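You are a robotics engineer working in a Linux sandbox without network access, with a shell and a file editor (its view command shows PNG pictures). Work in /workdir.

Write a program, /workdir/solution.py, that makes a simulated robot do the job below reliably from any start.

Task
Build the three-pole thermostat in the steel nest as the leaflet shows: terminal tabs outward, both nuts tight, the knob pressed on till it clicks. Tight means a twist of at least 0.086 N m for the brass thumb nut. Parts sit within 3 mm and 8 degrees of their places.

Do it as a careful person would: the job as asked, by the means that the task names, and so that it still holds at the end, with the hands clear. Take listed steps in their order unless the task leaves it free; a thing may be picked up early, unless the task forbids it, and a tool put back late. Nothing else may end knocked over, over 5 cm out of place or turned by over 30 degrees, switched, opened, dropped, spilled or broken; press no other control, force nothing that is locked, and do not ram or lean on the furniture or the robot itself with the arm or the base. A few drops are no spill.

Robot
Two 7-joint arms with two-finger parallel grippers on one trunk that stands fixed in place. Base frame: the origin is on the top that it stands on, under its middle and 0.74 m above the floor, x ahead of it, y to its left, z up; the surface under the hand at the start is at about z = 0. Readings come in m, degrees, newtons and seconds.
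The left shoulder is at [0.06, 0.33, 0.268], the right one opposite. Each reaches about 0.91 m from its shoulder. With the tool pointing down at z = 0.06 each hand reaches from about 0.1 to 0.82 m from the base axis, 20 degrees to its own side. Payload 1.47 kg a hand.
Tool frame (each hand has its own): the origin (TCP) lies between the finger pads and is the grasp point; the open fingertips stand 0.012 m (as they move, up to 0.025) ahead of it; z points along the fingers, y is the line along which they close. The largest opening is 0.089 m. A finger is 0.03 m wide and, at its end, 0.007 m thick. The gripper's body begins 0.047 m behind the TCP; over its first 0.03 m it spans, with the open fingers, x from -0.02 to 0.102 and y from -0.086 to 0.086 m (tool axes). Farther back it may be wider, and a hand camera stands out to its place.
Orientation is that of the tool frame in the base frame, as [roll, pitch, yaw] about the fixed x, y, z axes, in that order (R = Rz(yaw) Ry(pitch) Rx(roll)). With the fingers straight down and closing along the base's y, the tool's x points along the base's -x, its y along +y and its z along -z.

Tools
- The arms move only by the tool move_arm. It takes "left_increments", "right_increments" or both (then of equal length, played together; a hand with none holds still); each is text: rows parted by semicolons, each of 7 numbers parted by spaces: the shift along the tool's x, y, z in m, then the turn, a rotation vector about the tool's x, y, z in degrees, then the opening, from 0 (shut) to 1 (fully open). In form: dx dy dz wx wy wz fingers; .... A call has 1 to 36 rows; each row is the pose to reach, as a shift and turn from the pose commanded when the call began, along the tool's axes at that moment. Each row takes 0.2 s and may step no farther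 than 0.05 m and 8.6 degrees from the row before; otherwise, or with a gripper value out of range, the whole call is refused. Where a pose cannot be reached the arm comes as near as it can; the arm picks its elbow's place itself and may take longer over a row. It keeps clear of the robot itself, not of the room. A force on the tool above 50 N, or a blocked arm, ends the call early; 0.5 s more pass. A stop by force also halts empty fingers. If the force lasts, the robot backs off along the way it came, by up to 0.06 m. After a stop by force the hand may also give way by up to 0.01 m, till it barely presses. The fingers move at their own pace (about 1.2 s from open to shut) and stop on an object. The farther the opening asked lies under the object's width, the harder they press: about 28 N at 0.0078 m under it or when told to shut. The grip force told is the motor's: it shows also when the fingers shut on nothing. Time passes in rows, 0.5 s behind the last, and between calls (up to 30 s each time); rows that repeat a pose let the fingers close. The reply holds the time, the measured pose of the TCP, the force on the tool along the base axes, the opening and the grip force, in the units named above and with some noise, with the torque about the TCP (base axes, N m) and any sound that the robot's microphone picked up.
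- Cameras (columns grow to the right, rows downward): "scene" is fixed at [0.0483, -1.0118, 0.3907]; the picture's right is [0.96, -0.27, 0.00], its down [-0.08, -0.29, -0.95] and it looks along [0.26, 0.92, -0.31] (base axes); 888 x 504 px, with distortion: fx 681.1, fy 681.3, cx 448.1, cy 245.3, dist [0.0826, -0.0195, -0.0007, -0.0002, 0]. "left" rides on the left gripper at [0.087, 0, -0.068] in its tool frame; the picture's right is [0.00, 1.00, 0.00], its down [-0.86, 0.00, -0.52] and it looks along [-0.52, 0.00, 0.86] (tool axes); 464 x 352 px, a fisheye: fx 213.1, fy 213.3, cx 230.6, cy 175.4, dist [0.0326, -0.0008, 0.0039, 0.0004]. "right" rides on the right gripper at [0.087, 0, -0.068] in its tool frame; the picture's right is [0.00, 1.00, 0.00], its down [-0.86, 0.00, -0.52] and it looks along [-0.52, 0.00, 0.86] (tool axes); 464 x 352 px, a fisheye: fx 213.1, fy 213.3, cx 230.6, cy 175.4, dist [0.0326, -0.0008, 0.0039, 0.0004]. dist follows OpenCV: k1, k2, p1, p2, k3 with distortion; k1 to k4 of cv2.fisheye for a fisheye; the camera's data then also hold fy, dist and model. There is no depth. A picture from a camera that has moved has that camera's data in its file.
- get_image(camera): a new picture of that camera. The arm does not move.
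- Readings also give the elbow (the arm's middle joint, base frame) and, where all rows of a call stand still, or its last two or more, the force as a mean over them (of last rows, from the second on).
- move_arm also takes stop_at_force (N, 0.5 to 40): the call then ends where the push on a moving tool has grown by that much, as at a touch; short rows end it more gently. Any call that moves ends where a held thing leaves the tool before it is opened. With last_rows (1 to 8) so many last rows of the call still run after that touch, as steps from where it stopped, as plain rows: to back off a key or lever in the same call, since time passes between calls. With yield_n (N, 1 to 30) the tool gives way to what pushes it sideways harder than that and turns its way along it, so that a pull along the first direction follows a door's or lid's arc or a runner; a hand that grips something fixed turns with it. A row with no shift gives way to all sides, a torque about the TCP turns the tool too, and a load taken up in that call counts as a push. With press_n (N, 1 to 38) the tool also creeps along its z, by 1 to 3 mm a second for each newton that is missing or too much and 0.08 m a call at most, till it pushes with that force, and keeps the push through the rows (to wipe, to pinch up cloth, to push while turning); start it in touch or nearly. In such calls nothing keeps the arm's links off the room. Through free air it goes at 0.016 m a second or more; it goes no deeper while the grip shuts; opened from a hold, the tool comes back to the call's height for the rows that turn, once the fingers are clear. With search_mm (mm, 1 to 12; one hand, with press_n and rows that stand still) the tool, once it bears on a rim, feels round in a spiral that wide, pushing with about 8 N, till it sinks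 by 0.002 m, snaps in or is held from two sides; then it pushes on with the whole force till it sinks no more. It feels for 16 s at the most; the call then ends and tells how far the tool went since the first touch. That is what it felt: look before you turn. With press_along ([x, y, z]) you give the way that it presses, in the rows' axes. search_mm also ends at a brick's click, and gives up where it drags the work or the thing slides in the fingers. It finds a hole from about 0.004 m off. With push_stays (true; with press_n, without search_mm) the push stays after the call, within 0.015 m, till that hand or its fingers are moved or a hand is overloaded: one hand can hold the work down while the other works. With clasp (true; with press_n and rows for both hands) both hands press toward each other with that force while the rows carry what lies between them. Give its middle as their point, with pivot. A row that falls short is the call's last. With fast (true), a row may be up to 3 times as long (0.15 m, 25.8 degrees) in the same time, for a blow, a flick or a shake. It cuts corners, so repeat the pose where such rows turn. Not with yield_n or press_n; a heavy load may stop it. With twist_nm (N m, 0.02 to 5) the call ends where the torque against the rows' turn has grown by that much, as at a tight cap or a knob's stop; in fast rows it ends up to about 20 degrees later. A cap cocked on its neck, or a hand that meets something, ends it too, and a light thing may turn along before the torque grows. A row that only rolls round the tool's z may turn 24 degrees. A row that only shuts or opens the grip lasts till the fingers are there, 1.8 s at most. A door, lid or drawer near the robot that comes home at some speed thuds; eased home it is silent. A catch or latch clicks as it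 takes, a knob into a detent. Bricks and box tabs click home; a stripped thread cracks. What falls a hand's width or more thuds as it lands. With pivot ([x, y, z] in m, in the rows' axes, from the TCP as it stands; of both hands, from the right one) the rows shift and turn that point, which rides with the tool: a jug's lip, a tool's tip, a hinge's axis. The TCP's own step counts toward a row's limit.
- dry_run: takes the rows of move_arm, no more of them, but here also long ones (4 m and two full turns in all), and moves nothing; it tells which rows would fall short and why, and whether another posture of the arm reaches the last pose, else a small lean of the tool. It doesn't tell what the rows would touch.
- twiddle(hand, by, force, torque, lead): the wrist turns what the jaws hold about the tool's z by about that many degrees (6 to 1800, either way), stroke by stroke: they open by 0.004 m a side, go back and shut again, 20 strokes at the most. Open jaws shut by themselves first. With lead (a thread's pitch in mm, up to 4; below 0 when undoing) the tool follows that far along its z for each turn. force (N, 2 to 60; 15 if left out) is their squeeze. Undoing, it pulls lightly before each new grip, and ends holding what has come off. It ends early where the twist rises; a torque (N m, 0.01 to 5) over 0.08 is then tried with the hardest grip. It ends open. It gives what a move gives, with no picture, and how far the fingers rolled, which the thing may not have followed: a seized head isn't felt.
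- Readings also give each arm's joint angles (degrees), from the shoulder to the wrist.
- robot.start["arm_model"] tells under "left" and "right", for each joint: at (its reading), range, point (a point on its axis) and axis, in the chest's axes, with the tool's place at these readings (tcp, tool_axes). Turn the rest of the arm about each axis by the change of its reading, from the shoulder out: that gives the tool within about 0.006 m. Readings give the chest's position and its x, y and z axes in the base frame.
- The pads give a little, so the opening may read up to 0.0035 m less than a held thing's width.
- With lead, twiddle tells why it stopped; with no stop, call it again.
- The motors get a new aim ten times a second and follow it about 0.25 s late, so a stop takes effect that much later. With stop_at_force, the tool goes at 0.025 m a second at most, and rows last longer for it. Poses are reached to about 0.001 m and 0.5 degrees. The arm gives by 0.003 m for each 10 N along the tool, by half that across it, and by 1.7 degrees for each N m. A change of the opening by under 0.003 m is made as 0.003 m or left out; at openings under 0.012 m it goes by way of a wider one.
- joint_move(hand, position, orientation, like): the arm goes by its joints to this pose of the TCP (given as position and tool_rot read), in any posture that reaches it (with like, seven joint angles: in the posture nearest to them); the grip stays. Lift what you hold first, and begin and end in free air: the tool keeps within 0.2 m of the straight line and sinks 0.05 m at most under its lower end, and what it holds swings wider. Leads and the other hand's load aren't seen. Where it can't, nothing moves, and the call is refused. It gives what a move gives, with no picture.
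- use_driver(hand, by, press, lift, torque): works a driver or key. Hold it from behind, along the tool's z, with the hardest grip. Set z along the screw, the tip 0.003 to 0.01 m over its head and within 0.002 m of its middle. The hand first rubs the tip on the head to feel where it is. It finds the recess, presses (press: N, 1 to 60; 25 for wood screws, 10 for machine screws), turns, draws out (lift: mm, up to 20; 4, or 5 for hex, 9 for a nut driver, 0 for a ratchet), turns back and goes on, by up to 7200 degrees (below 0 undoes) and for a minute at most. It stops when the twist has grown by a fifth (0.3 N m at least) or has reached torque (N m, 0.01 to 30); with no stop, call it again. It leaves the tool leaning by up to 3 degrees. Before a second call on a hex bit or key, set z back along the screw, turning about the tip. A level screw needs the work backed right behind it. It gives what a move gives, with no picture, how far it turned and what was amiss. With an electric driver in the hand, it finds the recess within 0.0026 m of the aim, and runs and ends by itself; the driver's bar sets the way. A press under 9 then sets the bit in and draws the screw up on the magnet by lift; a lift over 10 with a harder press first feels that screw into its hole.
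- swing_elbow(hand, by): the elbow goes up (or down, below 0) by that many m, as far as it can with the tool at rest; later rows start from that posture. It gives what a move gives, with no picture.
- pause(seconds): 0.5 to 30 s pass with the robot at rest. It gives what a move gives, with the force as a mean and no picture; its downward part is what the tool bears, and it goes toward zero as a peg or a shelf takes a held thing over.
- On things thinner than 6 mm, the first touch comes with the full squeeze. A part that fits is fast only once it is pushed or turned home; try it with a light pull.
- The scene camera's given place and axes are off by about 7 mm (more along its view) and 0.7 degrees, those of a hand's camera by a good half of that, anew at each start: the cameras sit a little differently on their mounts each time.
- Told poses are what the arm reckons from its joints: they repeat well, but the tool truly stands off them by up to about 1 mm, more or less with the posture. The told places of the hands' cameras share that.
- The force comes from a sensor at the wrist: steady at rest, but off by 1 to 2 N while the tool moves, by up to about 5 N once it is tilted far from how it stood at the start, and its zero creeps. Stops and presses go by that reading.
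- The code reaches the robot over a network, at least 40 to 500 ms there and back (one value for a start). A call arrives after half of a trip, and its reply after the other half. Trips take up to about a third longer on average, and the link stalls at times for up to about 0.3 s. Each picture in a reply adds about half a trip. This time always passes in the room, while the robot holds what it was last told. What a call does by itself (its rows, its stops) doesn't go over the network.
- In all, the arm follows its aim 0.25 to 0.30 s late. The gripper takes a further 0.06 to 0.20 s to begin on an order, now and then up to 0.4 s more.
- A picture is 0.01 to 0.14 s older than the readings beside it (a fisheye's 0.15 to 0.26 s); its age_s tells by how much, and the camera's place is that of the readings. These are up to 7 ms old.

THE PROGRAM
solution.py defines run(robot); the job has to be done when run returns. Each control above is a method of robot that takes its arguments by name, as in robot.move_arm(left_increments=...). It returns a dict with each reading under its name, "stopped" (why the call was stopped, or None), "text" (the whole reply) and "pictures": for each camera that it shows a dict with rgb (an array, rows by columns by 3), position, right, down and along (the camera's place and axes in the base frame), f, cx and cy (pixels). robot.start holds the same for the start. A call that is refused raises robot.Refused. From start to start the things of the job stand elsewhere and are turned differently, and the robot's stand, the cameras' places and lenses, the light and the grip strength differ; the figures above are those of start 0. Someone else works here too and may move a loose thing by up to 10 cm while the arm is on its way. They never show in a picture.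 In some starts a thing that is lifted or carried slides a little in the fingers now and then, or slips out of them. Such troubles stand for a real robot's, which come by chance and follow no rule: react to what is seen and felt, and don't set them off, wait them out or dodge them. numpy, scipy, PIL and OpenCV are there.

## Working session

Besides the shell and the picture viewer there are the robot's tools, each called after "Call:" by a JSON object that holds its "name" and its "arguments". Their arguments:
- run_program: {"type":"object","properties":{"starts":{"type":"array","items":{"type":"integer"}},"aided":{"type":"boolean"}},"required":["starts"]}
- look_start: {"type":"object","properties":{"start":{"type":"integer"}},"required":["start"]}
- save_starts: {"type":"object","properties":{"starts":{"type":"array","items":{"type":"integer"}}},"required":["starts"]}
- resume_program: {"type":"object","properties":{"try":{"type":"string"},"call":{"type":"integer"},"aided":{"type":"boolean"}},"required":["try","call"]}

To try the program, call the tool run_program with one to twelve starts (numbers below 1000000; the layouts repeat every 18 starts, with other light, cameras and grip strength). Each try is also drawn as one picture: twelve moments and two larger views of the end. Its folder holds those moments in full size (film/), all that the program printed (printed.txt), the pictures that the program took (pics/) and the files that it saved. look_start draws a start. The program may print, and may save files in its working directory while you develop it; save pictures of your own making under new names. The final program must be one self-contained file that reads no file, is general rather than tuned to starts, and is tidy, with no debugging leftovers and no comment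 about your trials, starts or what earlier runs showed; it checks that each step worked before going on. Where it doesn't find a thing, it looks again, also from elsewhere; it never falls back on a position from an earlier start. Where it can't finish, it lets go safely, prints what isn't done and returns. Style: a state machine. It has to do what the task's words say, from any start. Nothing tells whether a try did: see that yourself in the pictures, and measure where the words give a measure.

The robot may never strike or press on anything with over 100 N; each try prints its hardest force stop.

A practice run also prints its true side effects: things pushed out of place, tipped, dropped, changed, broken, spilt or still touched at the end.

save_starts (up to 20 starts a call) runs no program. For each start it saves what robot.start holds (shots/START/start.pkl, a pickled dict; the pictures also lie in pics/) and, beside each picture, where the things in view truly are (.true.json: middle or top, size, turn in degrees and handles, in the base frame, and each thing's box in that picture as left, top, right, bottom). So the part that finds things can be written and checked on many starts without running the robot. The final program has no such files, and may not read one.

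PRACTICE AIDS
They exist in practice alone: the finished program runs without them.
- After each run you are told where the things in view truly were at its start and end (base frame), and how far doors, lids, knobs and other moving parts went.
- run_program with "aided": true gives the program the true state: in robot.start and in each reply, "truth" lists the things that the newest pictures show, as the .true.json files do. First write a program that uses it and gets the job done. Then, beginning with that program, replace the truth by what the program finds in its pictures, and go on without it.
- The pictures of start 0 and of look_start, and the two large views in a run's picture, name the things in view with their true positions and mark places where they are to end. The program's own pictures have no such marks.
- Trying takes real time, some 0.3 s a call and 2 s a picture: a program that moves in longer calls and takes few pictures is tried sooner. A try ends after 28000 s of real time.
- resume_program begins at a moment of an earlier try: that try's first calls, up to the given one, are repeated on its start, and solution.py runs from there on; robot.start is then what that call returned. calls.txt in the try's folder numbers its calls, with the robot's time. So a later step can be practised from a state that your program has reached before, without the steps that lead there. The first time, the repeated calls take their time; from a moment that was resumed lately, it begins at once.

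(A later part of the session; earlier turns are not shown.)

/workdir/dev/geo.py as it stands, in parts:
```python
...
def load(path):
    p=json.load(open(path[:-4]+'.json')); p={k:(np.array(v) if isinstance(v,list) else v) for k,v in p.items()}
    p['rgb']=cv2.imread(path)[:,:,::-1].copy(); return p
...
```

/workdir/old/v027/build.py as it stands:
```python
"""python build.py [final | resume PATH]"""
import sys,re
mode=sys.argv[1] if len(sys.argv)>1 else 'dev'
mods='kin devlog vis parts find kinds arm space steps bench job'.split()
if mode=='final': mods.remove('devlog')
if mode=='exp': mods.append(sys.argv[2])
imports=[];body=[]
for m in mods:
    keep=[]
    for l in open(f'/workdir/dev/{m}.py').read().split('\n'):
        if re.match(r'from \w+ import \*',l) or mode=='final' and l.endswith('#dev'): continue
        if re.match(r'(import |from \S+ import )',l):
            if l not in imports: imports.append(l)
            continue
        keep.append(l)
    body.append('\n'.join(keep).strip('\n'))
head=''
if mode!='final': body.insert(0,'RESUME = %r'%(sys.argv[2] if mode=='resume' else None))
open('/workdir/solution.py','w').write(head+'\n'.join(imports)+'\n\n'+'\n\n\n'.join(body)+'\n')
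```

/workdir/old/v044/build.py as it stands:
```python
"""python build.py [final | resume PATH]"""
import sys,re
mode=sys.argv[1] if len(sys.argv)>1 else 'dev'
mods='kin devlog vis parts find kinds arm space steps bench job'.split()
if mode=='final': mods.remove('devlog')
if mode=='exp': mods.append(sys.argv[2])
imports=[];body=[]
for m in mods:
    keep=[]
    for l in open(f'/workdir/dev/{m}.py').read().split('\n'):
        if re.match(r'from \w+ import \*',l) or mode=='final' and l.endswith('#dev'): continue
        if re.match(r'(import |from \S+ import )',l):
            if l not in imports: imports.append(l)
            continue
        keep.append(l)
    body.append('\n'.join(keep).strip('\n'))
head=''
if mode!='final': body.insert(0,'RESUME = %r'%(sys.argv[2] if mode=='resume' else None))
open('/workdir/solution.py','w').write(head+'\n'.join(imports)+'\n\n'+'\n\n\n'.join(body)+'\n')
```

Call:
{"name": "run_program", "arguments": {"starts": [300,301,302,303,304,305,306,307,308,309,310,311]}}

```text
start 300: the program ran to its end; ended at 1306 s after 537 calls; force stops 0; side effects: none; picture: runs/049_start300/film.png
truly, at the start (base frame, m): ceramic switch body middle [0.472, 0.012, 0.036], turned 59.0 degrees; brass terminal middle [0.141, 0.13, 0.013], turned -93.0 degrees; brass terminal middle [0.142, 0.086, 0.013], turned -88.0 degrees; brass terminal middle [0.143, 0.041, 0.013], turned -83.0 degrees; brass terminal middle [0.187, 0.131, 0.013], turned -93.0 degrees; brass terminal middle [0.188, 0.087, 0.013], turned -88.0 degrees; brass terminal middle [0.189, 0.042, 0.013], turned -83.0 degrees; contact bridge middle [0.313, 0.258, 0.02], turned -67.0 degrees; contact bridge middle [0.328, 0.217, 0.02], turned -71.0 degrees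; contact bridge middle [0.343, 0.176, 0.02], turned -75.0 degrees; pusher yoke middle [0.419, -0.237, 0.005], turned -173.0 degrees; sensor capsule middle [0.452, -0.126, 0.008], turned -87.0 degrees; spindle bracket middle [0.25, -0.301, 0.016], turned 156.0 degrees; brass thumb nut middle [0.299, -0.134, 0.005], turned 139.0 degrees; brass thumb nut middle [0.062, -0.155, 0.005], turned -123.0 degrees; dial knob middle [0.23, -0.216, 0.01], turned -100.0 degrees
truly, at the end (base frame, m): ceramic switch body middle [0.33, -0.05, 0.048], turned 90.0 degrees; brass terminal middle [0.306, -0.05, 0.029], turned -89.0 degrees; brass terminal middle [0.306, -0.032, 0.029], turned -90.0 degrees; brass terminal middle [0.355, -0.069, 0.029], turned 91.0 degrees; brass terminal middle [0.306, -0.069, 0.029], turned -90.0 degrees; contact bridge middle [0.331, -0.031, 0.035], turned -90.0 degrees; contact bridge middle [0.331, -0.069, 0.035], turned -91.0 degrees; contact bridge middle [0.33, -0.05, 0.036], turned -91.0 degrees; pusher yoke middle [0.331, -0.05, 0.055], turned -90.0 degrees; sensor capsule middle [0.333, -0.05, 0.064], turned -89.0 degrees; spindle bracket middle [0.331, -0.05, 0.084], turned -90.0 degrees; brass thumb nut middle [0.33, -0.085, 0.081], turned 131.0 degrees; brass thumb nut middle [0.33, -0.015, 0.081], turned -77.0 degrees; dial knob middle [0.331, -0.05, 0.097], turned 154.0 degrees
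approach: the right hand does not get there
The thermostat is built.

start 301: the program ran to its end; ended at 1287 s after 481 calls; force stops 0; side effects: none; picture: runs/049_start301/film.png
truly, at the start (base frame, m): ceramic switch body middle [0.629, 0.371, 0.036], turned 1.0 degrees; brass terminal middle [0.283, 0.254, 0.013], turned -130.0 degrees; brass terminal middle [0.257, 0.218, 0.013], turned -125.0 degrees; brass terminal middle [0.23, 0.183, 0.013], turned -120.0 degrees; brass terminal middle [0.32, 0.227, 0.013], turned -130.0 degrees; brass terminal middle [0.294, 0.191, 0.013], turned -125.0 degrees; brass terminal middle [0.267, 0.155, 0.013], turned -120.0 degrees; contact bridge middle [0.484, 0.283, 0.02], turned -101.0 degrees; contact bridge middle [0.473, 0.24, 0.02], turned -105.0 degrees; contact bridge middle [0.462, 0.198, 0.02], turned -109.0 degrees; pusher yoke middle [0.473, -0.222, 0.005], turned -137.0 degrees; sensor capsule middle [0.218, -0.186, 0.008], turned -57.0 degrees; spindle bracket middle [0.576, -0.277, 0.016], turned -48.0 degrees; brass thumb nut middle [0.54, -0.056, 0.005], turned 145.0 degrees; brass thumb nut middle [0.502, -0.116, 0.005], turned -151.0 degrees; dial knob middle [0.406, -0.364, 0.01], turned 176.0 degrees
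truly, at the end (base frame, m): ceramic switch body middle [0.38, 0.05, 0.048], turned -90.0 degrees; brass terminal middle [0.355, 0.049, 0.029], turned -90.0 degrees; brass terminal middle [0.403, 0.049, 0.029], turned 90.0 degrees; brass terminal middle [0.356, 0.03, 0.029], turned -90.0 degrees; brass terminal middle [0.403, 0.031, 0.029], turned 90.0 degrees; brass terminal middle [0.355, 0.068, 0.029], turned -90.0 degrees; brass terminal middle [0.403, 0.068, 0.029], turned 90.0 degrees; contact bridge middle [0.379, 0.068, 0.035], turned -90.0 degrees; contact bridge middle [0.379, 0.031, 0.035], turned -90.0 degrees; contact bridge middle [0.379, 0.049, 0.036], turned -90.0 degrees; pusher yoke middle [0.379, 0.049, 0.055], turned -90.0 degrees; sensor capsule middle [0.381, 0.049, 0.064], turned -89.0 degrees; spindle bracket middle [0.38, 0.049, 0.084], turned 90.0 degrees; brass thumb nut middle [0.38, 0.085, 0.081], turned 58.0 degrees; brass thumb nut middle [0.38, 0.015, 0.081], turned -147.0 degrees; dial knob middle [0.38, 0.049, 0.097], turned -125.0 degrees
The thermostat is built.

start 302: the program ran to its end; ended at 1309 s after 509 calls; force stops 0; side effects: none; picture: runs/049_start302/film.png
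truly, at the start (base frame, m): ceramic switch body middle [0.09, 0.184, 0.036], turned -30.0 degrees; brass terminal middle [0.224, 0.181, 0.013], turned -94.0 degrees; brass terminal middle [0.224, 0.136, 0.013], turned -89.0 degrees; brass terminal middle [0.224, 0.092, 0.013], turned -84.0 degrees; brass terminal middle [0.27, 0.181, 0.013], turned -94.0 degrees; brass terminal middle [0.27, 0.136, 0.013], turned -89.0 degrees; brass terminal middle [0.27, 0.092, 0.013], turned -84.0 degrees; contact bridge middle [0.397, 0.219, 0.02], turned -86.0 degrees; contact bridge middle [0.397, 0.175, 0.02], turned -90.0 degrees; contact bridge middle [0.398, 0.131, 0.02], turned -94.0 degrees; pusher yoke middle [0.254, -0.484, 0.005], turned -19.0 degrees; sensor capsule middle [0.166, -0.19, 0.008], turned 50.0 degrees; spindle bracket middle [0.385, -0.046, 0.016], turned -18.0 degrees; brass thumb nut middle [0.337, -0.219, 0.005], turned 100.0 degrees; brass thumb nut middle [0.359, -0.288, 0.005], turned 46.0 degrees; dial knob middle [0.464, -0.458, 0.01], turned -122.0 degrees
truly, at the end (base frame, m): ceramic switch body middle [0.28, -0.05, 0.048], turned -90.0 degrees; brass terminal middle [0.303, -0.051, 0.029], turned 90.0 degrees; brass terminal middle [0.255, -0.032, 0.029], turned -90.0 degrees; brass terminal middle [0.304, -0.031, 0.029], turned 89.0 degrees; brass terminal middle [0.255, -0.051, 0.029], turned -90.0 degrees; brass terminal middle [0.303, -0.07, 0.029], turned 90.0 degrees; brass terminal middle [0.256, -0.07, 0.029], turned -90.0 degrees; contact bridge middle [0.28, -0.032, 0.035], turned -90.0 degrees; contact bridge middle [0.279, -0.069, 0.035], turned -90.0 degrees; contact bridge middle [0.279, -0.051, 0.036], turned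 -90.0 degrees; pusher yoke middle [0.28, -0.051, 0.055], turned 90.0 degrees; sensor capsule middle [0.281, -0.051, 0.064], turned -89.0 degrees; spindle bracket middle [0.28, -0.051, 0.084], turned -90.0 degrees; brass thumb nut middle [0.28, -0.085, 0.081], turned 92.0 degrees; brass thumb nut middle [0.28, -0.015, 0.081], turned 56.0 degrees; dial knob middle [0.28, -0.051, 0.097], turned -3.0 degrees
The thermostat is built.

start 303: the program ran to its end; ended at 1472 s after 537 calls; force stops 0; side effects: none; picture: runs/049_start303/film.png
truly, at the start (base frame, m): ceramic switch body middle [0.322, 0.293, 0.036], turned 26.0 degrees; brass terminal middle [0.271, 0.147, 0.013], turned -112.0 degrees; brass terminal middle [0.257, 0.105, 0.013], turned -107.0 degrees; brass terminal middle [0.243, 0.063, 0.013], turned -102.0 degrees; brass terminal middle [0.315, 0.133, 0.013], turned -112.0 degrees; brass terminal middle [0.301, 0.091, 0.013], turned -107.0 degrees; brass terminal middle [0.287, 0.049, 0.013], turned -102.0 degrees; contact bridge middle [0.465, 0.037, 0.02], turned -99.0 degrees; contact bridge middle [0.456, -0.006, 0.02], turned -103.0 degrees; contact bridge middle [0.447, -0.049, 0.02], turned -107.0 degrees; pusher yoke middle [0.365, -0.39, 0.005], turned -10.0 degrees; sensor capsule middle [0.345, -0.277, 0.008], turned -85.0 degrees; spindle bracket middle [0.483, -0.29, 0.016], turned -131.0 degrees; brass thumb nut middle [0.514, -0.58, 0.005], turned -120.0 degrees; brass thumb nut middle [0.592, -0.391, 0.005], turned -170.0 degrees; dial knob middle [0.29, -0.47, 0.01], turned 30.0 degrees
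truly, at the end (base frame, m): ceramic switch body middle [0.38, -0.15, 0.048], turned -90.0 degrees; brass terminal middle [0.356, -0.151, 0.029], turned -90.0 degrees; brass terminal middle [0.404, -0.15, 0.029], turned 90.0 degrees; brass terminal middle [0.356, -0.17, 0.029], turned -90.0 degrees; brass terminal middle [0.404, -0.169, 0.029], turned 90.0 degrees; brass terminal middle [0.355, -0.132, 0.029], turned -91.0 degrees; brass terminal middle [0.403, -0.131, 0.029], turned 90.0 degrees; contact bridge middle [0.379, -0.131, 0.035], turned -89.0 degrees; contact bridge middle [0.38, -0.17, 0.035], turned -90.0 degrees; contact bridge middle [0.38, -0.151, 0.036], turned -90.0 degrees; pusher yoke middle [0.379, -0.151, 0.055], turned 90.0 degrees; sensor capsule middle [0.381, -0.151, 0.064], turned -90.0 degrees; spindle bracket middle [0.38, -0.151, 0.084], turned -90.0 degrees; brass thumb nut middle [0.38, -0.115, 0.081], turned 104.0 degrees; brass thumb nut middle [0.38, -0.185, 0.081], turned 159.0 degrees; dial knob middle [0.38, -0.151, 0.097], turned 89.0 degrees
carry: stopped in row 13 (right hand): the held thing left the tool; the commanded pose is now the measured one
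The thermostat is built.

start 304: the program ran to its end; ended at 1200 s after 494 calls; force stops 0; side effects: none; picture: runs/049_start304/film.png
truly, at the start (base frame, m): ceramic switch body middle [0.391, 0.348, 0.036], turned 74.0 degrees; brass terminal middle [0.304, 0.177, 0.013], turned -92.0 degrees; brass terminal middle [0.306, 0.132, 0.013], turned -87.0 degrees; brass terminal middle [0.308, 0.088, 0.013], turned -82.0 degrees; brass terminal middle [0.35, 0.178, 0.013], turned -92.0 degrees; brass terminal middle [0.352, 0.134, 0.013], turned -87.0 degrees; brass terminal middle [0.354, 0.09, 0.013], turned -82.0 degrees; contact bridge middle [0.489, 0.131, 0.02], turned -81.0 degrees; contact bridge middle [0.494, 0.087, 0.02], turned -85.0 degrees; contact bridge middle [0.499, 0.043, 0.02], turned -89.0 degrees; pusher yoke middle [0.189, -0.028, 0.005], turned -1.0 degrees; sensor capsule middle [0.627, -0.371, 0.008], turned 48.0 degrees; spindle bracket middle [0.246, -0.317, 0.016], turned 118.0 degrees; brass thumb nut middle [0.483, -0.21, 0.005], turned -40.0 degrees; brass thumb nut middle [0.404, -0.436, 0.005], turned -168.0 degrees; dial knob middle [0.507, -0.267, 0.01], turned -89.0 degrees
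truly, at the end (base frame, m): ceramic switch body middle [0.38, -0.05, 0.048], turned -90.0 degrees; brass terminal middle [0.356, -0.05, 0.029], turned -90.0 degrees; brass terminal middle [0.404, -0.031, 0.029], turned 90.0 degrees; brass terminal middle [0.404, -0.05, 0.029], turned 90.0 degrees; brass terminal middle [0.404, -0.069, 0.029], turned 90.0 degrees; brass terminal middle [0.356, -0.069, 0.029], turned -90.0 degrees; brass terminal middle [0.356, -0.031, 0.029], turned -90.0 degrees; contact bridge middle [0.38, -0.069, 0.035], turned -89.0 degrees; contact bridge middle [0.38, -0.05, 0.036], turned -89.0 degrees; contact bridge middle [0.38, -0.031, 0.035], turned -90.0 degrees; pusher yoke middle [0.38, -0.05, 0.055], turned -90.0 degrees; sensor capsule middle [0.383, -0.05, 0.064], turned -89.0 degrees; spindle bracket middle [0.38, -0.05, 0.084], turned 90.0 degrees; brass thumb nut middle [0.38, -0.085, 0.081], turned -34.0 degrees; brass thumb nut middle [0.38, -0.015, 0.081], turned -127.0 degrees; dial knob middle [0.38, -0.05, 0.097], turned -75.0 degrees
carry: stopped in row 13 (right hand): the held thing left the tool; the commanded pose is now the measured one
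The thermostat is built.

start 305: the program ran to its end; ended at 1177 s after 478 calls; force stops 0; side effects: none; picture: runs/049_start305/film.png
truly, at the start (base frame, m): ceramic switch body middle [0.388, 0.384, 0.036], turned 136.0 degrees; brass terminal middle [0.204, 0.105, 0.013], turned -108.0 degrees; brass terminal middle [0.193, 0.062, 0.013], turned -103.0 degrees; brass terminal middle [0.182, 0.019, 0.013], turned -98.0 degrees; brass terminal middle [0.249, 0.094, 0.013], turned -108.0 degrees; brass terminal middle [0.238, 0.051, 0.013], turned -103.0 degrees; brass terminal middle [0.227, 0.008, 0.013], turned -98.0 degrees; contact bridge middle [0.413, 0.186, 0.02], turned -62.0 degrees; contact bridge middle [0.432, 0.146, 0.02], turned -66.0 degrees; contact bridge middle [0.45, 0.106, 0.02], turned -70.0 degrees; pusher yoke middle [0.45, -0.448, 0.005], turned 131.0 degrees; sensor capsule middle [0.391, -0.294, 0.008], turned -91.0 degrees; spindle bracket middle [0.27, -0.292, 0.016], turned 26.0 degrees; brass thumb nut middle [0.271, -0.187, 0.005], turned -109.0 degrees; brass thumb nut middle [0.373, -0.164, 0.005], turned 69.0 degrees; dial knob middle [0.537, -0.066, 0.01], turned 7.0 degrees
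truly, at the end (base frame, m): ceramic switch body middle [0.38, -0.05, 0.048], turned 90.0 degrees; brass terminal middle [0.404, -0.049, 0.029], turned 90.0 degrees; brass terminal middle [0.356, -0.068, 0.029], turned -89.0 degrees; brass terminal middle [0.404, -0.031, 0.029], turned 87.0 degrees; brass terminal middle [0.404, -0.068, 0.029], turned 90.0 degrees; brass terminal middle [0.355, -0.03, 0.029], turned -90.0 degrees; brass terminal middle [0.356, -0.049, 0.029], turned -90.0 degrees; contact bridge middle [0.38, -0.03, 0.035], turned -89.0 degrees; contact bridge middle [0.38, -0.068, 0.035], turned -90.0 degrees; contact bridge middle [0.38, -0.049, 0.036], turned -90.0 degrees; pusher yoke middle [0.379, -0.049, 0.055], turned -90.0 degrees; sensor capsule middle [0.382, -0.05, 0.064], turned -91.0 degrees; spindle bracket middle [0.38, -0.05, 0.084], turned 90.0 degrees; brass thumb nut middle [0.38, -0.085, 0.081], turned -81.0 degrees; brass thumb nut middle [0.38, -0.015, 0.081], turned 21.0 degrees; dial knob middle [0.38, -0.05, 0.097], turned -36.0 degrees
The thermostat is built.

start 306: the program ran to its end; ended at 1636 s after 562 calls; force stops 0; side effects: none; picture: runs/049_start306/film.png
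truly, at the start (base frame, m): ceramic switch body middle [0.222, 0.233, 0.036], turned -124.0 degrees; brass terminal middle [0.195, 0.076, 0.013], turned -107.0 degrees; brass terminal middle [0.185, 0.032, 0.013], turned -102.0 degrees; brass terminal middle [0.176, -0.011, 0.013], turned -97.0 degrees; brass terminal middle [0.24, 0.065, 0.013], turned -107.0 degrees; brass terminal middle [0.23, 0.022, 0.013], turned -102.0 degrees; brass terminal middle [0.221, -0.021, 0.013], turned -97.0 degrees; contact bridge middle [0.404, 0.064, 0.02], turned -59.0 degrees; contact bridge middle [0.425, 0.025, 0.02], turned -63.0 degrees; contact bridge middle [0.445, -0.013, 0.02], turned -67.0 degrees; pusher yoke middle [0.222, -0.238, 0.005], turned 136.0 degrees; sensor capsule middle [0.492, -0.486, 0.008], turned -2.0 degrees; spindle bracket middle [0.331, -0.487, 0.016], turned -163.0 degrees; brass thumb nut middle [0.334, -0.254, 0.005], turned 84.0 degrees; brass thumb nut middle [0.395, -0.363, 0.005], turned 162.0 degrees; dial knob middle [0.413, -0.23, 0.01], turned 33.0 degrees
truly, at the end (base frame, m): ceramic switch body middle [0.33, -0.15, 0.048], turned -90.0 degrees; brass terminal middle [0.307, -0.15, 0.029], turned -90.0 degrees; brass terminal middle [0.355, -0.169, 0.029], turned 90.0 degrees; brass terminal middle [0.307, -0.169, 0.029], turned -90.0 degrees; brass terminal middle [0.355, -0.15, 0.029], turned 91.0 degrees; contact bridge middle [0.33, -0.131, 0.035], turned 90.0 degrees; contact bridge middle [0.33, -0.169, 0.035], turned -90.0 degrees; contact bridge middle [0.331, -0.15, 0.036], turned -90.0 degrees; pusher yoke middle [0.33, -0.15, 0.055], turned -89.0 degrees; sensor capsule middle [0.332, -0.15, 0.064], turned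 -89.0 degrees; spindle bracket middle [0.331, -0.15, 0.084], turned -90.0 degrees; brass thumb nut middle [0.33, -0.115, 0.081], turned 52.0 degrees; brass thumb nut middle [0.33, -0.185, 0.081], turned 170.0 degrees; dial knob middle [0.331, -0.15, 0.097], turned 3.0 degrees
carry: stopped in row 9 (right hand): the held thing left the tool; the commanded pose is now the measured one
The thermostat is built.

start 307: the program ran to its end; ended at 1225 s after 495 calls; force stops 0; side effects: none; picture: runs/049_start307/film.png
truly, at the start (base frame, m): ceramic switch body middle [0.42, 0.32, 0.036], turned 54.0 degrees; brass terminal middle [0.183, 0.194, 0.013], turned -78.0 degrees; brass terminal middle [0.195, 0.151, 0.013], turned -73.0 degrees; brass terminal middle [0.207, 0.108, 0.013], turned -68.0 degrees; brass terminal middle [0.227, 0.206, 0.013], turned -78.0 degrees; brass terminal middle [0.239, 0.163, 0.013], turned -73.0 degrees; brass terminal middle [0.251, 0.121, 0.013], turned -68.0 degrees; contact bridge middle [0.384, 0.157, 0.02], turned -75.0 degrees; contact bridge middle [0.394, 0.114, 0.02], turned -79.0 degrees; contact bridge middle [0.403, 0.071, 0.02], turned -83.0 degrees; pusher yoke middle [0.387, -0.336, 0.005], turned -133.0 degrees; sensor capsule middle [0.159, -0.082, 0.008], turned -39.0 degrees; spindle bracket middle [0.38, -0.23, 0.016], turned 155.0 degrees; brass thumb nut middle [0.264, -0.116, 0.005], turned 66.0 degrees; brass thumb nut middle [0.182, -0.259, 0.005], turned 15.0 degrees; dial knob middle [0.353, -0.135, 0.01], turned -6.0 degrees
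truly, at the end (base frame, m): ceramic switch body middle [0.33, -0.05, 0.048], turned -90.0 degrees; brass terminal middle [0.305, -0.051, 0.029], turned -90.0 degrees; brass terminal middle [0.305, -0.07, 0.029], turned -90.0 degrees; brass terminal middle [0.305, -0.031, 0.029], turned -90.0 degrees; brass terminal middle [0.353, -0.05, 0.029], turned 90.0 degrees; brass terminal middle [0.353, -0.031, 0.029], turned 90.0 degrees; brass terminal middle [0.353, -0.069, 0.029], turned 91.0 degrees; contact bridge middle [0.329, -0.031, 0.035], turned -90.0 degrees; contact bridge middle [0.329, -0.051, 0.036], turned -90.0 degrees; contact bridge middle [0.329, -0.069, 0.035], turned -90.0 degrees; pusher yoke middle [0.329, -0.05, 0.055], turned -90.0 degrees; sensor capsule middle [0.331, -0.051, 0.064], turned -89.0 degrees; spindle bracket middle [0.33, -0.05, 0.084], turned -90.0 degrees; brass thumb nut middle [0.33, -0.085, 0.081], turned 130.0 degrees; brass thumb nut middle [0.33, -0.015, 0.081], turned 61.0 degrees; dial knob middle [0.33, -0.05, 0.097], turned -13.0 degrees
The thermostat is built.

start 308: the program ran to its end; ended at 1392 s after 514 calls; force stops 0; side effects: none; picture: runs/049_start308/film.png
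truly, at the start (base frame, m): ceramic switch body middle [0.266, 0.337, 0.036], turned 144.0 degrees; brass terminal middle [0.225, 0.053, 0.013], turned -89.0 degrees; brass terminal middle [0.229, 0.008, 0.013], turned -84.0 degrees; brass terminal middle [0.234, -0.036, 0.013], turned -79.0 degrees; brass terminal middle [0.271, 0.057, 0.013], turned -89.0 degrees; brass terminal middle [0.275, 0.013, 0.013], turned -84.0 degrees; brass terminal middle [0.279, -0.032, 0.013], turned -79.0 degrees; contact bridge middle [0.481, 0.132, 0.02], turned -74.0 degrees; contact bridge middle [0.491, 0.09, 0.02], turned -78.0 degrees; contact bridge middle [0.501, 0.047, 0.02], turned -82.0 degrees; pusher yoke middle [0.286, -0.297, 0.005], turned -143.0 degrees; sensor capsule middle [0.227, -0.144, 0.008], turned -88.0 degrees; spindle bracket middle [0.487, -0.315, 0.016], turned -40.0 degrees; brass thumb nut middle [0.436, -0.108, 0.005], turned 42.0 degrees; brass thumb nut middle [0.336, -0.18, 0.005], turned -59.0 degrees; dial knob middle [0.346, -0.414, 0.01], turned -52.0 degrees
truly, at the end (base frame, m): ceramic switch body middle [0.38, -0.1, 0.048], turned 90.0 degrees; brass terminal middle [0.357, -0.1, 0.029], turned -90.0 degrees; brass terminal middle [0.356, -0.08, 0.029], turned -90.0 degrees; brass terminal middle [0.404, -0.08, 0.029], turned 90.0 degrees; brass terminal middle [0.405, -0.118, 0.029], turned 90.0 degrees; brass terminal middle [0.405, -0.099, 0.029], turned 90.0 degrees; brass terminal middle [0.357, -0.119, 0.029], turned -91.0 degrees; contact bridge middle [0.381, -0.118, 0.035], turned -89.0 degrees; contact bridge middle [0.38, -0.099, 0.036], turned -90.0 degrees; contact bridge middle [0.38, -0.08, 0.035], turned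 -89.0 degrees; pusher yoke middle [0.38, -0.099, 0.055], turned -89.0 degrees; sensor capsule middle [0.383, -0.099, 0.064], turned -89.0 degrees; spindle bracket middle [0.38, -0.099, 0.084], turned -90.0 degrees; brass thumb nut middle [0.38, -0.135, 0.081], turned -2.0 degrees; brass thumb nut middle [0.38, -0.065, 0.081], turned -50.0 degrees; dial knob middle [0.38, -0.099, 0.097], turned -15.0 degrees
carry: stopped in row 9 (left hand): the held thing left the tool; the commanded pose is now the measured one
The thermostat is built.

start 309: the program ran to its end; ended at 1597 s after 552 calls; force stops 0; side effects: none; picture: runs/049_start309/film.png
truly, at the start (base frame, m): ceramic switch body middle [0.839, -0.09, 0.036], turned 129.0 degrees; brass terminal middle [0.643, 0.054, 0.013], turned 166.0 degrees; brass terminal middle [0.6, 0.061, 0.013], turned 171.0 degrees; brass terminal middle [0.556, 0.069, 0.013], turned 176.0 degrees; brass terminal middle [0.635, 0.008, 0.013], turned 166.0 degrees; brass terminal middle [0.592, 0.016, 0.013], turned 171.0 degrees; brass terminal middle [0.548, 0.024, 0.013], turned 176.0 degrees; contact bridge middle [0.598, -0.128, 0.02], turned -147.0 degrees; contact bridge middle [0.56, -0.15, 0.02], turned -151.0 degrees; contact bridge middle [0.522, -0.172, 0.02], turned -155.0 degrees; pusher yoke middle [0.323, 0.164, 0.005], turned -68.0 degrees; sensor capsule middle [0.262, -0.113, 0.008], turned 92.0 degrees; spindle bracket middle [0.245, 0.0, 0.016], turned 6.0 degrees; brass thumb nut middle [0.135, 0.068, 0.005], turned 117.0 degrees; brass thumb nut middle [0.078, -0.217, 0.005], turned -53.0 degrees; dial knob middle [0.158, 0.237, 0.01], turned -149.0 degrees
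truly, at the end (base frame, m): ceramic switch body middle [0.4, -0.031, 0.048], turned 180.0 degrees; brass terminal middle [0.419, -0.007, 0.029], turned 179.0 degrees; brass terminal middle [0.4, -0.007, 0.029], turned 180.0 degrees; brass terminal middle [0.42, -0.055, 0.029], turned 2.0 degrees; brass terminal middle [0.381, -0.055, 0.029], turned 0.0 degrees; brass terminal middle [0.381, -0.007, 0.029], turned -180.0 degrees; brass terminal middle [0.4, -0.055, 0.029], turned -1.0 degrees; contact bridge middle [0.381, -0.03, 0.035], turned -180.0 degrees; contact bridge middle [0.4, -0.031, 0.036], turned -180.0 degrees; contact bridge middle [0.419, -0.03, 0.035], turned -179.0 degrees; pusher yoke middle [0.401, -0.03, 0.055], turned 0.0 degrees; sensor capsule middle [0.401, -0.033, 0.064], turned 179.0 degrees; spindle bracket middle [0.401, -0.03, 0.084], turned 0.0 degrees; brass thumb nut middle [0.365, -0.03, 0.081], turned 77.0 degrees; brass thumb nut middle [0.435, -0.031, 0.081], turned -135.0 degrees; dial knob middle [0.401, -0.03, 0.097], turned -134.0 degrees
search: no free way for the right hand
grasp: the fingers did not get hold of the terminal
The thermostat is built.

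start 310: the program ran to its end; ended at 1946 s after 785 calls; force stops 0; side effects: none; picture: runs/049_start310/film.png
truly, at the start (base frame, m): ceramic switch body middle [0.5, 0.165, 0.036], turned -30.0 degrees; brass terminal middle [0.318, 0.08, 0.013], turned -110.0 degrees; brass terminal middle [0.305, 0.037, 0.013], turned -105.0 degrees; brass terminal middle [0.293, -0.005, 0.013], turned -100.0 degrees; brass terminal middle [0.362, 0.067, 0.013], turned -110.0 degrees; brass terminal middle [0.35, 0.025, 0.013], turned -105.0 degrees; brass terminal middle [0.337, -0.018, 0.013], turned -100.0 degrees; contact bridge middle [0.484, -0.022, 0.02], turned -80.0 degrees; contact bridge middle [0.489, -0.066, 0.02], turned -84.0 degrees; contact bridge middle [0.494, -0.11, 0.02], turned -88.0 degrees; pusher yoke middle [0.466, -0.432, 0.005], turned -156.0 degrees; sensor capsule middle [0.405, -0.316, 0.008], turned 103.0 degrees; spindle bracket middle [0.233, -0.218, 0.016], turned 103.0 degrees; brass thumb nut middle [0.656, -0.473, 0.005], turned 172.0 degrees; brass thumb nut middle [0.218, -0.341, 0.005], turned -149.0 degrees; dial knob middle [0.517, -0.241, 0.01], turned -172.0 degrees
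truly, at the end (base frame, m): ceramic switch body middle [0.38, -0.2, 0.048], turned -90.0 degrees; brass terminal middle [0.356, -0.2, 0.029], turned -90.0 degrees; brass terminal middle [0.356, -0.181, 0.029], turned -90.0 degrees; brass terminal middle [0.404, -0.219, 0.029], turned 90.0 degrees; brass terminal middle [0.356, -0.219, 0.029], turned -90.0 degrees; contact bridge middle [0.381, -0.219, 0.035], turned -90.0 degrees; contact bridge middle [0.38, -0.18, 0.035], turned -89.0 degrees; contact bridge middle [0.38, -0.199, 0.036], turned -90.0 degrees; pusher yoke middle [0.38, -0.2, 0.055], turned -89.0 degrees; sensor capsule middle [0.382, -0.2, 0.064], turned -89.0 degrees; spindle bracket middle [0.381, -0.2, 0.084], turned 90.0 degrees; brass thumb nut middle [0.38, -0.165, 0.081], turned 177.0 degrees; brass thumb nut middle [0.38, -0.235, 0.081], turned 125.0 degrees; dial knob middle [0.381, -0.2, 0.097], turned 173.0 degrees
carry: stopped in row 6 (left hand): the held thing left the tool; the commanded pose is now the measured one
carry: stopped in row 5 (left hand): the held thing left the tool; the commanded pose is now the measured one
carry: stopped in row 9 (left hand): the held thing left the tool; the commanded pose is now the measured one
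grasp: the fingers did not get hold of the terminal
The thermostat is built.

start 311: the program ran to its end; ended at 1255 s after 512 calls; force stops 0; side effects: none; picture: runs/049_start311/film.png
truly, at the start (base frame, m): ceramic switch body middle [0.157, -0.187, 0.036], turned 30.0 degrees; brass terminal middle [0.267, -0.093, 0.013], turned 1.0 degrees; brass terminal middle [0.311, -0.089, 0.013], turned 6.0 degrees; brass terminal middle [0.356, -0.085, 0.013], turned 11.0 degrees; brass terminal middle [0.263, -0.047, 0.013], turned 1.0 degrees; brass terminal middle [0.307, -0.043, 0.013], turned 6.0 degrees; brass terminal middle [0.351, -0.039, 0.013], turned 11.0 degrees; contact bridge middle [0.249, 0.144, 0.02], turned 30.0 degrees; contact bridge middle [0.288, 0.165, 0.02], turned 26.0 degrees; contact bridge middle [0.327, 0.185, 0.02], turned 22.0 degrees; pusher yoke middle [0.455, 0.124, 0.005], turned 65.0 degrees; sensor capsule middle [0.54, -0.114, 0.008], turned -56.0 degrees; spindle bracket middle [0.79, 0.02, 0.016], turned 52.0 degrees; brass thumb nut middle [0.79, -0.087, 0.005], turned -128.0 degrees; brass thumb nut middle [0.599, 0.034, 0.005], turned -89.0 degrees; dial knob middle [0.697, -0.135, 0.01], turned -13.0 degrees
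truly, at the end (base frame, m): ceramic switch body middle [0.5, 0.03, 0.048], turned 0.0 degrees; brass terminal middle [0.5, 0.006, 0.029], turned 0.0 degrees; brass terminal middle [0.481, 0.006, 0.029], turned 0.0 degrees; brass terminal middle [0.519, 0.006, 0.029], turned 0.0 degrees; contact bridge middle [0.481, 0.029, 0.035], turned 0.0 degrees; contact bridge middle [0.5, 0.03, 0.036], turned 1.0 degrees; contact bridge middle [0.519, 0.03, 0.035], turned 0.0 degrees; pusher yoke middle [0.5, 0.03, 0.055], turned 0.0 degrees; sensor capsule middle [0.5, 0.032, 0.064], turned 1.0 degrees; spindle bracket middle [0.5, 0.03, 0.084], turned 0.0 degrees; brass thumb nut middle [0.465, 0.03, 0.081], turned -140.0 degrees; brass thumb nut middle [0.535, 0.03, 0.081], turned -94.0 degrees; dial knob middle [0.5, 0.03, 0.097], turned 3.0 degrees; bridge tray middle [0.288, 0.165, 0.007], turned 27.0 degrees; leaflet middle [0.618, 0.298, 0.133], turned 1.0 degrees
The thermostat is built.
```

View /workdir/runs/049_start310/film.png

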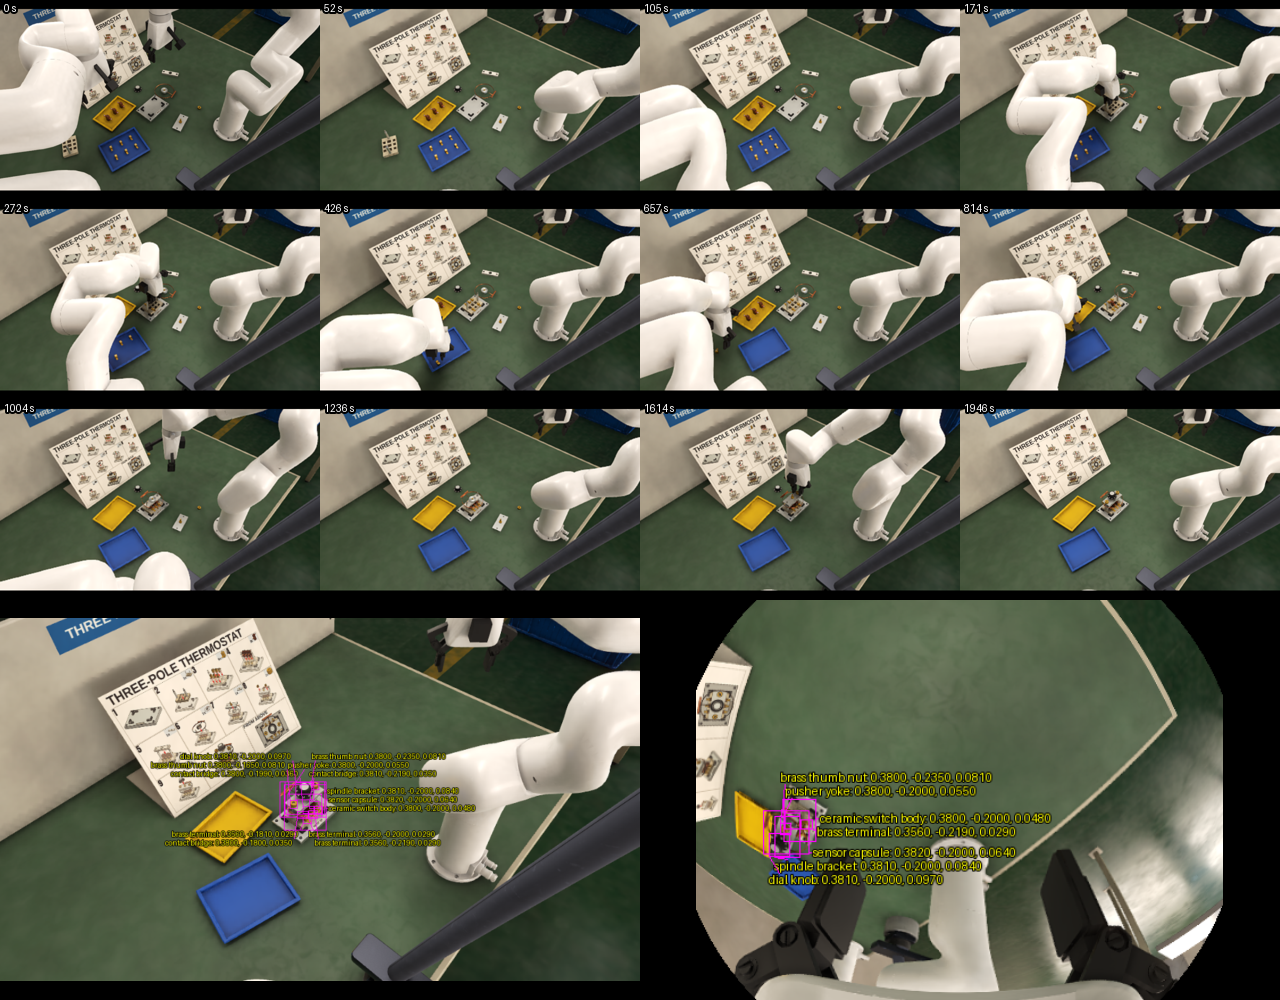

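```bash
cd /workdir/runs/049_start310; ls; ls film; ls pics | tail -5; tail -5 calls.txt | cut -c1-300
```

```text
calls.txt
film
film.png
pics
printed.txt
solution.py
00_0s.png
01_52s.png
02_105s.png
03_171s.png
04_272s.png
05_426s.png
06_657s.png
07_814s.png
08_1004s.png
09_1236s.png
10_1614s.png
11_1946s.png
817_right.png
824_right.json
824_right.png
847_right.json
847_right.png
775 1937.4 s get_image
776 1940.3 s move_arm
777 1942.4 s move_arm
778 1944.5 s move_arm
779 1945.8 s swing_elbow
```

```bash
cd /workdir/runs; cat /tmp/pics.py; python - <<'EOF'
import json,glob,numpy as np
for s,n in ((300,(.33,-.05)),(306,(.33,-.15)),(310,(.38,-.2)),(311,(.5,.03))):
    out=[]
    for f in sorted(glob.glob(f'049_start{s}/pics/*.json')):
        if 'scene' in f: continue
        j=json.load(open(f)); p=np.array(j['position'])
        if np.hypot(p[0]-n[0],p[1]-n[1])<0.13 and p[2]<0.2: out.append(f.split('/')[-1][:3])
    print(s,' '.join(out))
EOF
```

```text
import sys; sys.path.insert(0,'/workdir/dev')
from tools import *
ims=[]
for p in sys.argv[2:]:
    f=glob.glob('/workdir/runs/%s*.pkl'%p)[0]; v=restore(f); im=np.ascontiguousarray((255*(v.rgb/255)**0.75).astype(np.uint8)[::-1,::-1,::-1])
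    cv2.putText(im,p[4:],(5,345),0,0.5,(255,255,255),1); ims.append(im)
cv2.imwrite('/tmp/a.png',grid(ims,int(sys.argv[1])))
300 014 017 019 042 044 047 063 071 090 103 121 133 151 163 179 191 208 219 258 269 283 295 309 321 334 367 381 401 405 413 421 451 472 498 528 550
306 014 016 019 044 046 049 087 095 113 126 143 156 170 183 199 211 227 239 255 267 281 292 306 318 347 350 367 412 426 437 468 476 492 499 513 534 557 571 593
310 018 021 023 045 047 050 072 080 099 112 127 140 156 168 173 186 196 208 225 237 379 390 395 403 414 447 458 464 472 483 504 513 529 536 552 584 614 644 675 698 740 762 791 813
311 017 019 022 042 045 047 097 106 123 136 144 153 165 183 195 200 209 221 240 251 267 278 292 304 317 329 343 354 366 374 387 394 424 444 467 502 524
```

```bash
cd /workdir/runs; python - <<'EOF'
import cv2,glob,numpy as np
rows=[]
for s,ns in ((300,(208,219,269,295)),(306,(227,239,281,306)),(310,(403,414,458,483)),(311,(240,251,292,317))):
    r=[]
    for n in ns:
        im=cv2.imread(glob.glob(f'049_start{s}/pics/{n:03d}_*.png')[0])[::-1,::-1]
        im=np.ascontiguousarray((255*(im/255)**0.75).astype(np.uint8))[20:260,90:370]
        im=cv2.resize(im,None,fx=1.3,fy=1.3,interpolation=cv2.INTER_CUBIC)
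        cv2.putText(im,f'{s}/{n}',(5,300),0,0.5,(255,255,255),1); r.append(im)
    rows.append(np.hstack(r))
cv2.imwrite('/tmp/a.png',np.vstack(rows))
EOF
```

```text
(no output)
```

View /tmp/a.png

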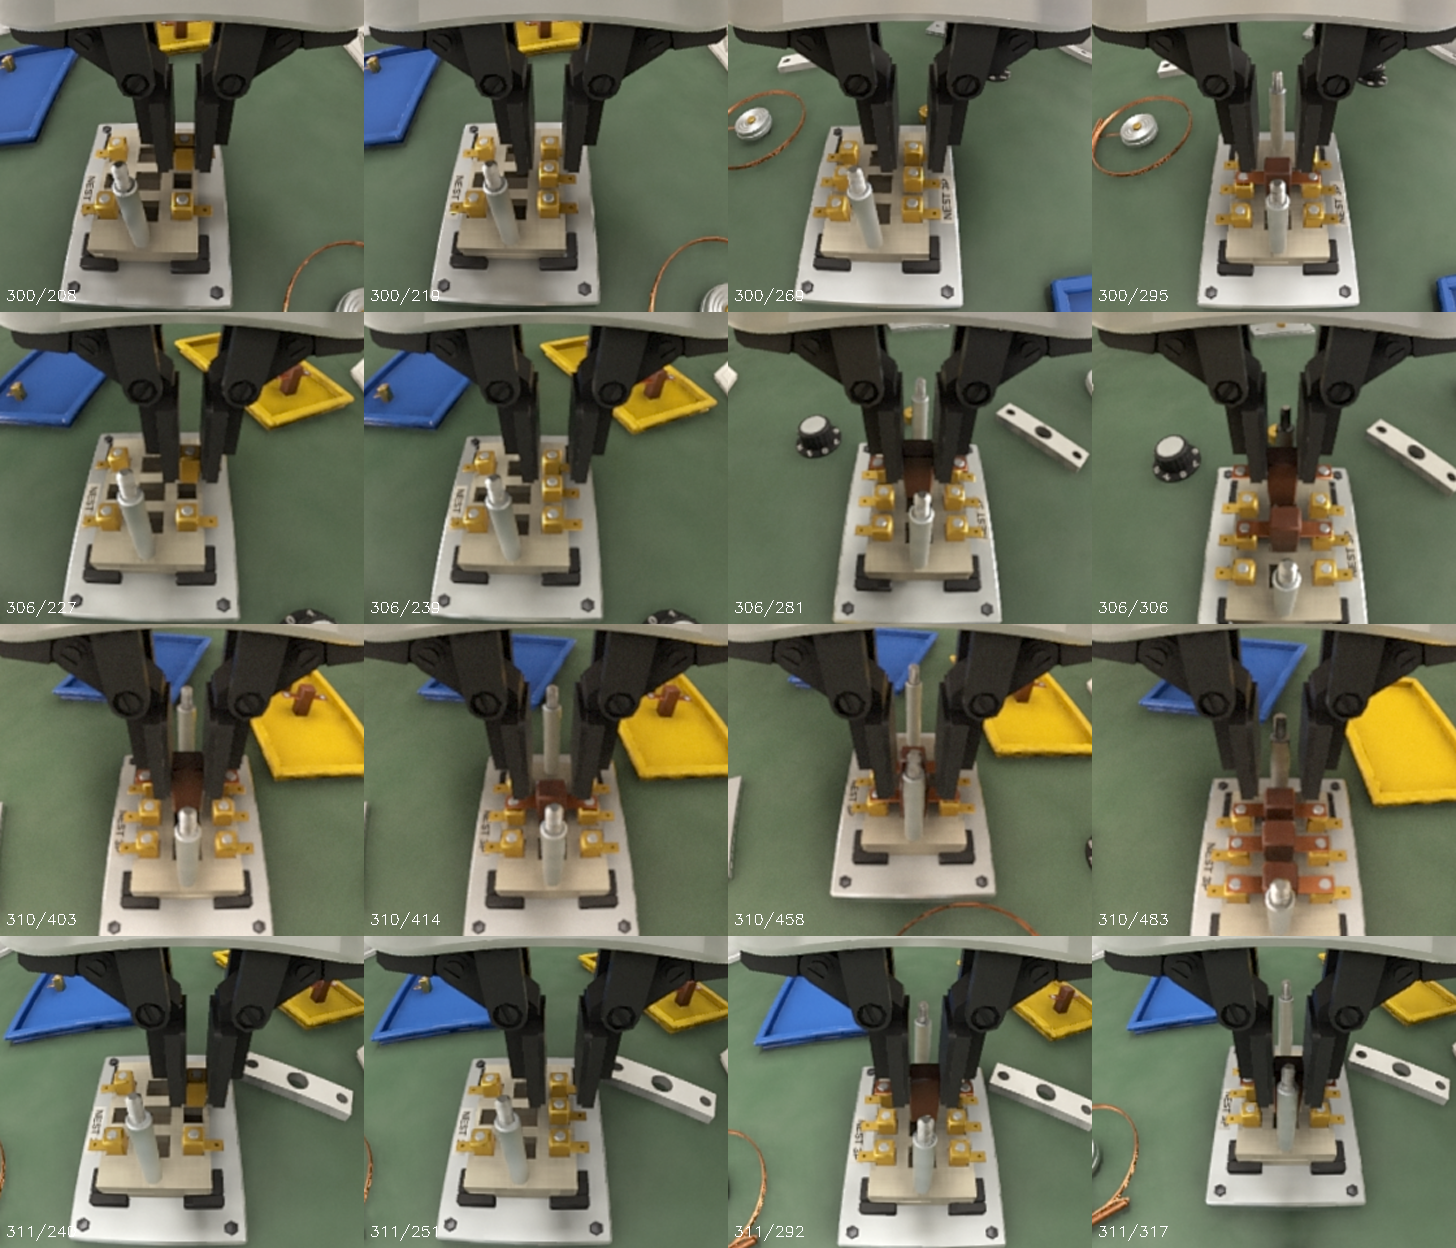

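```bash
cp /workdir/solution.py /workdir/old/final049.py; cd /workdir/dev; python build.py
```

```text
(no output)
```

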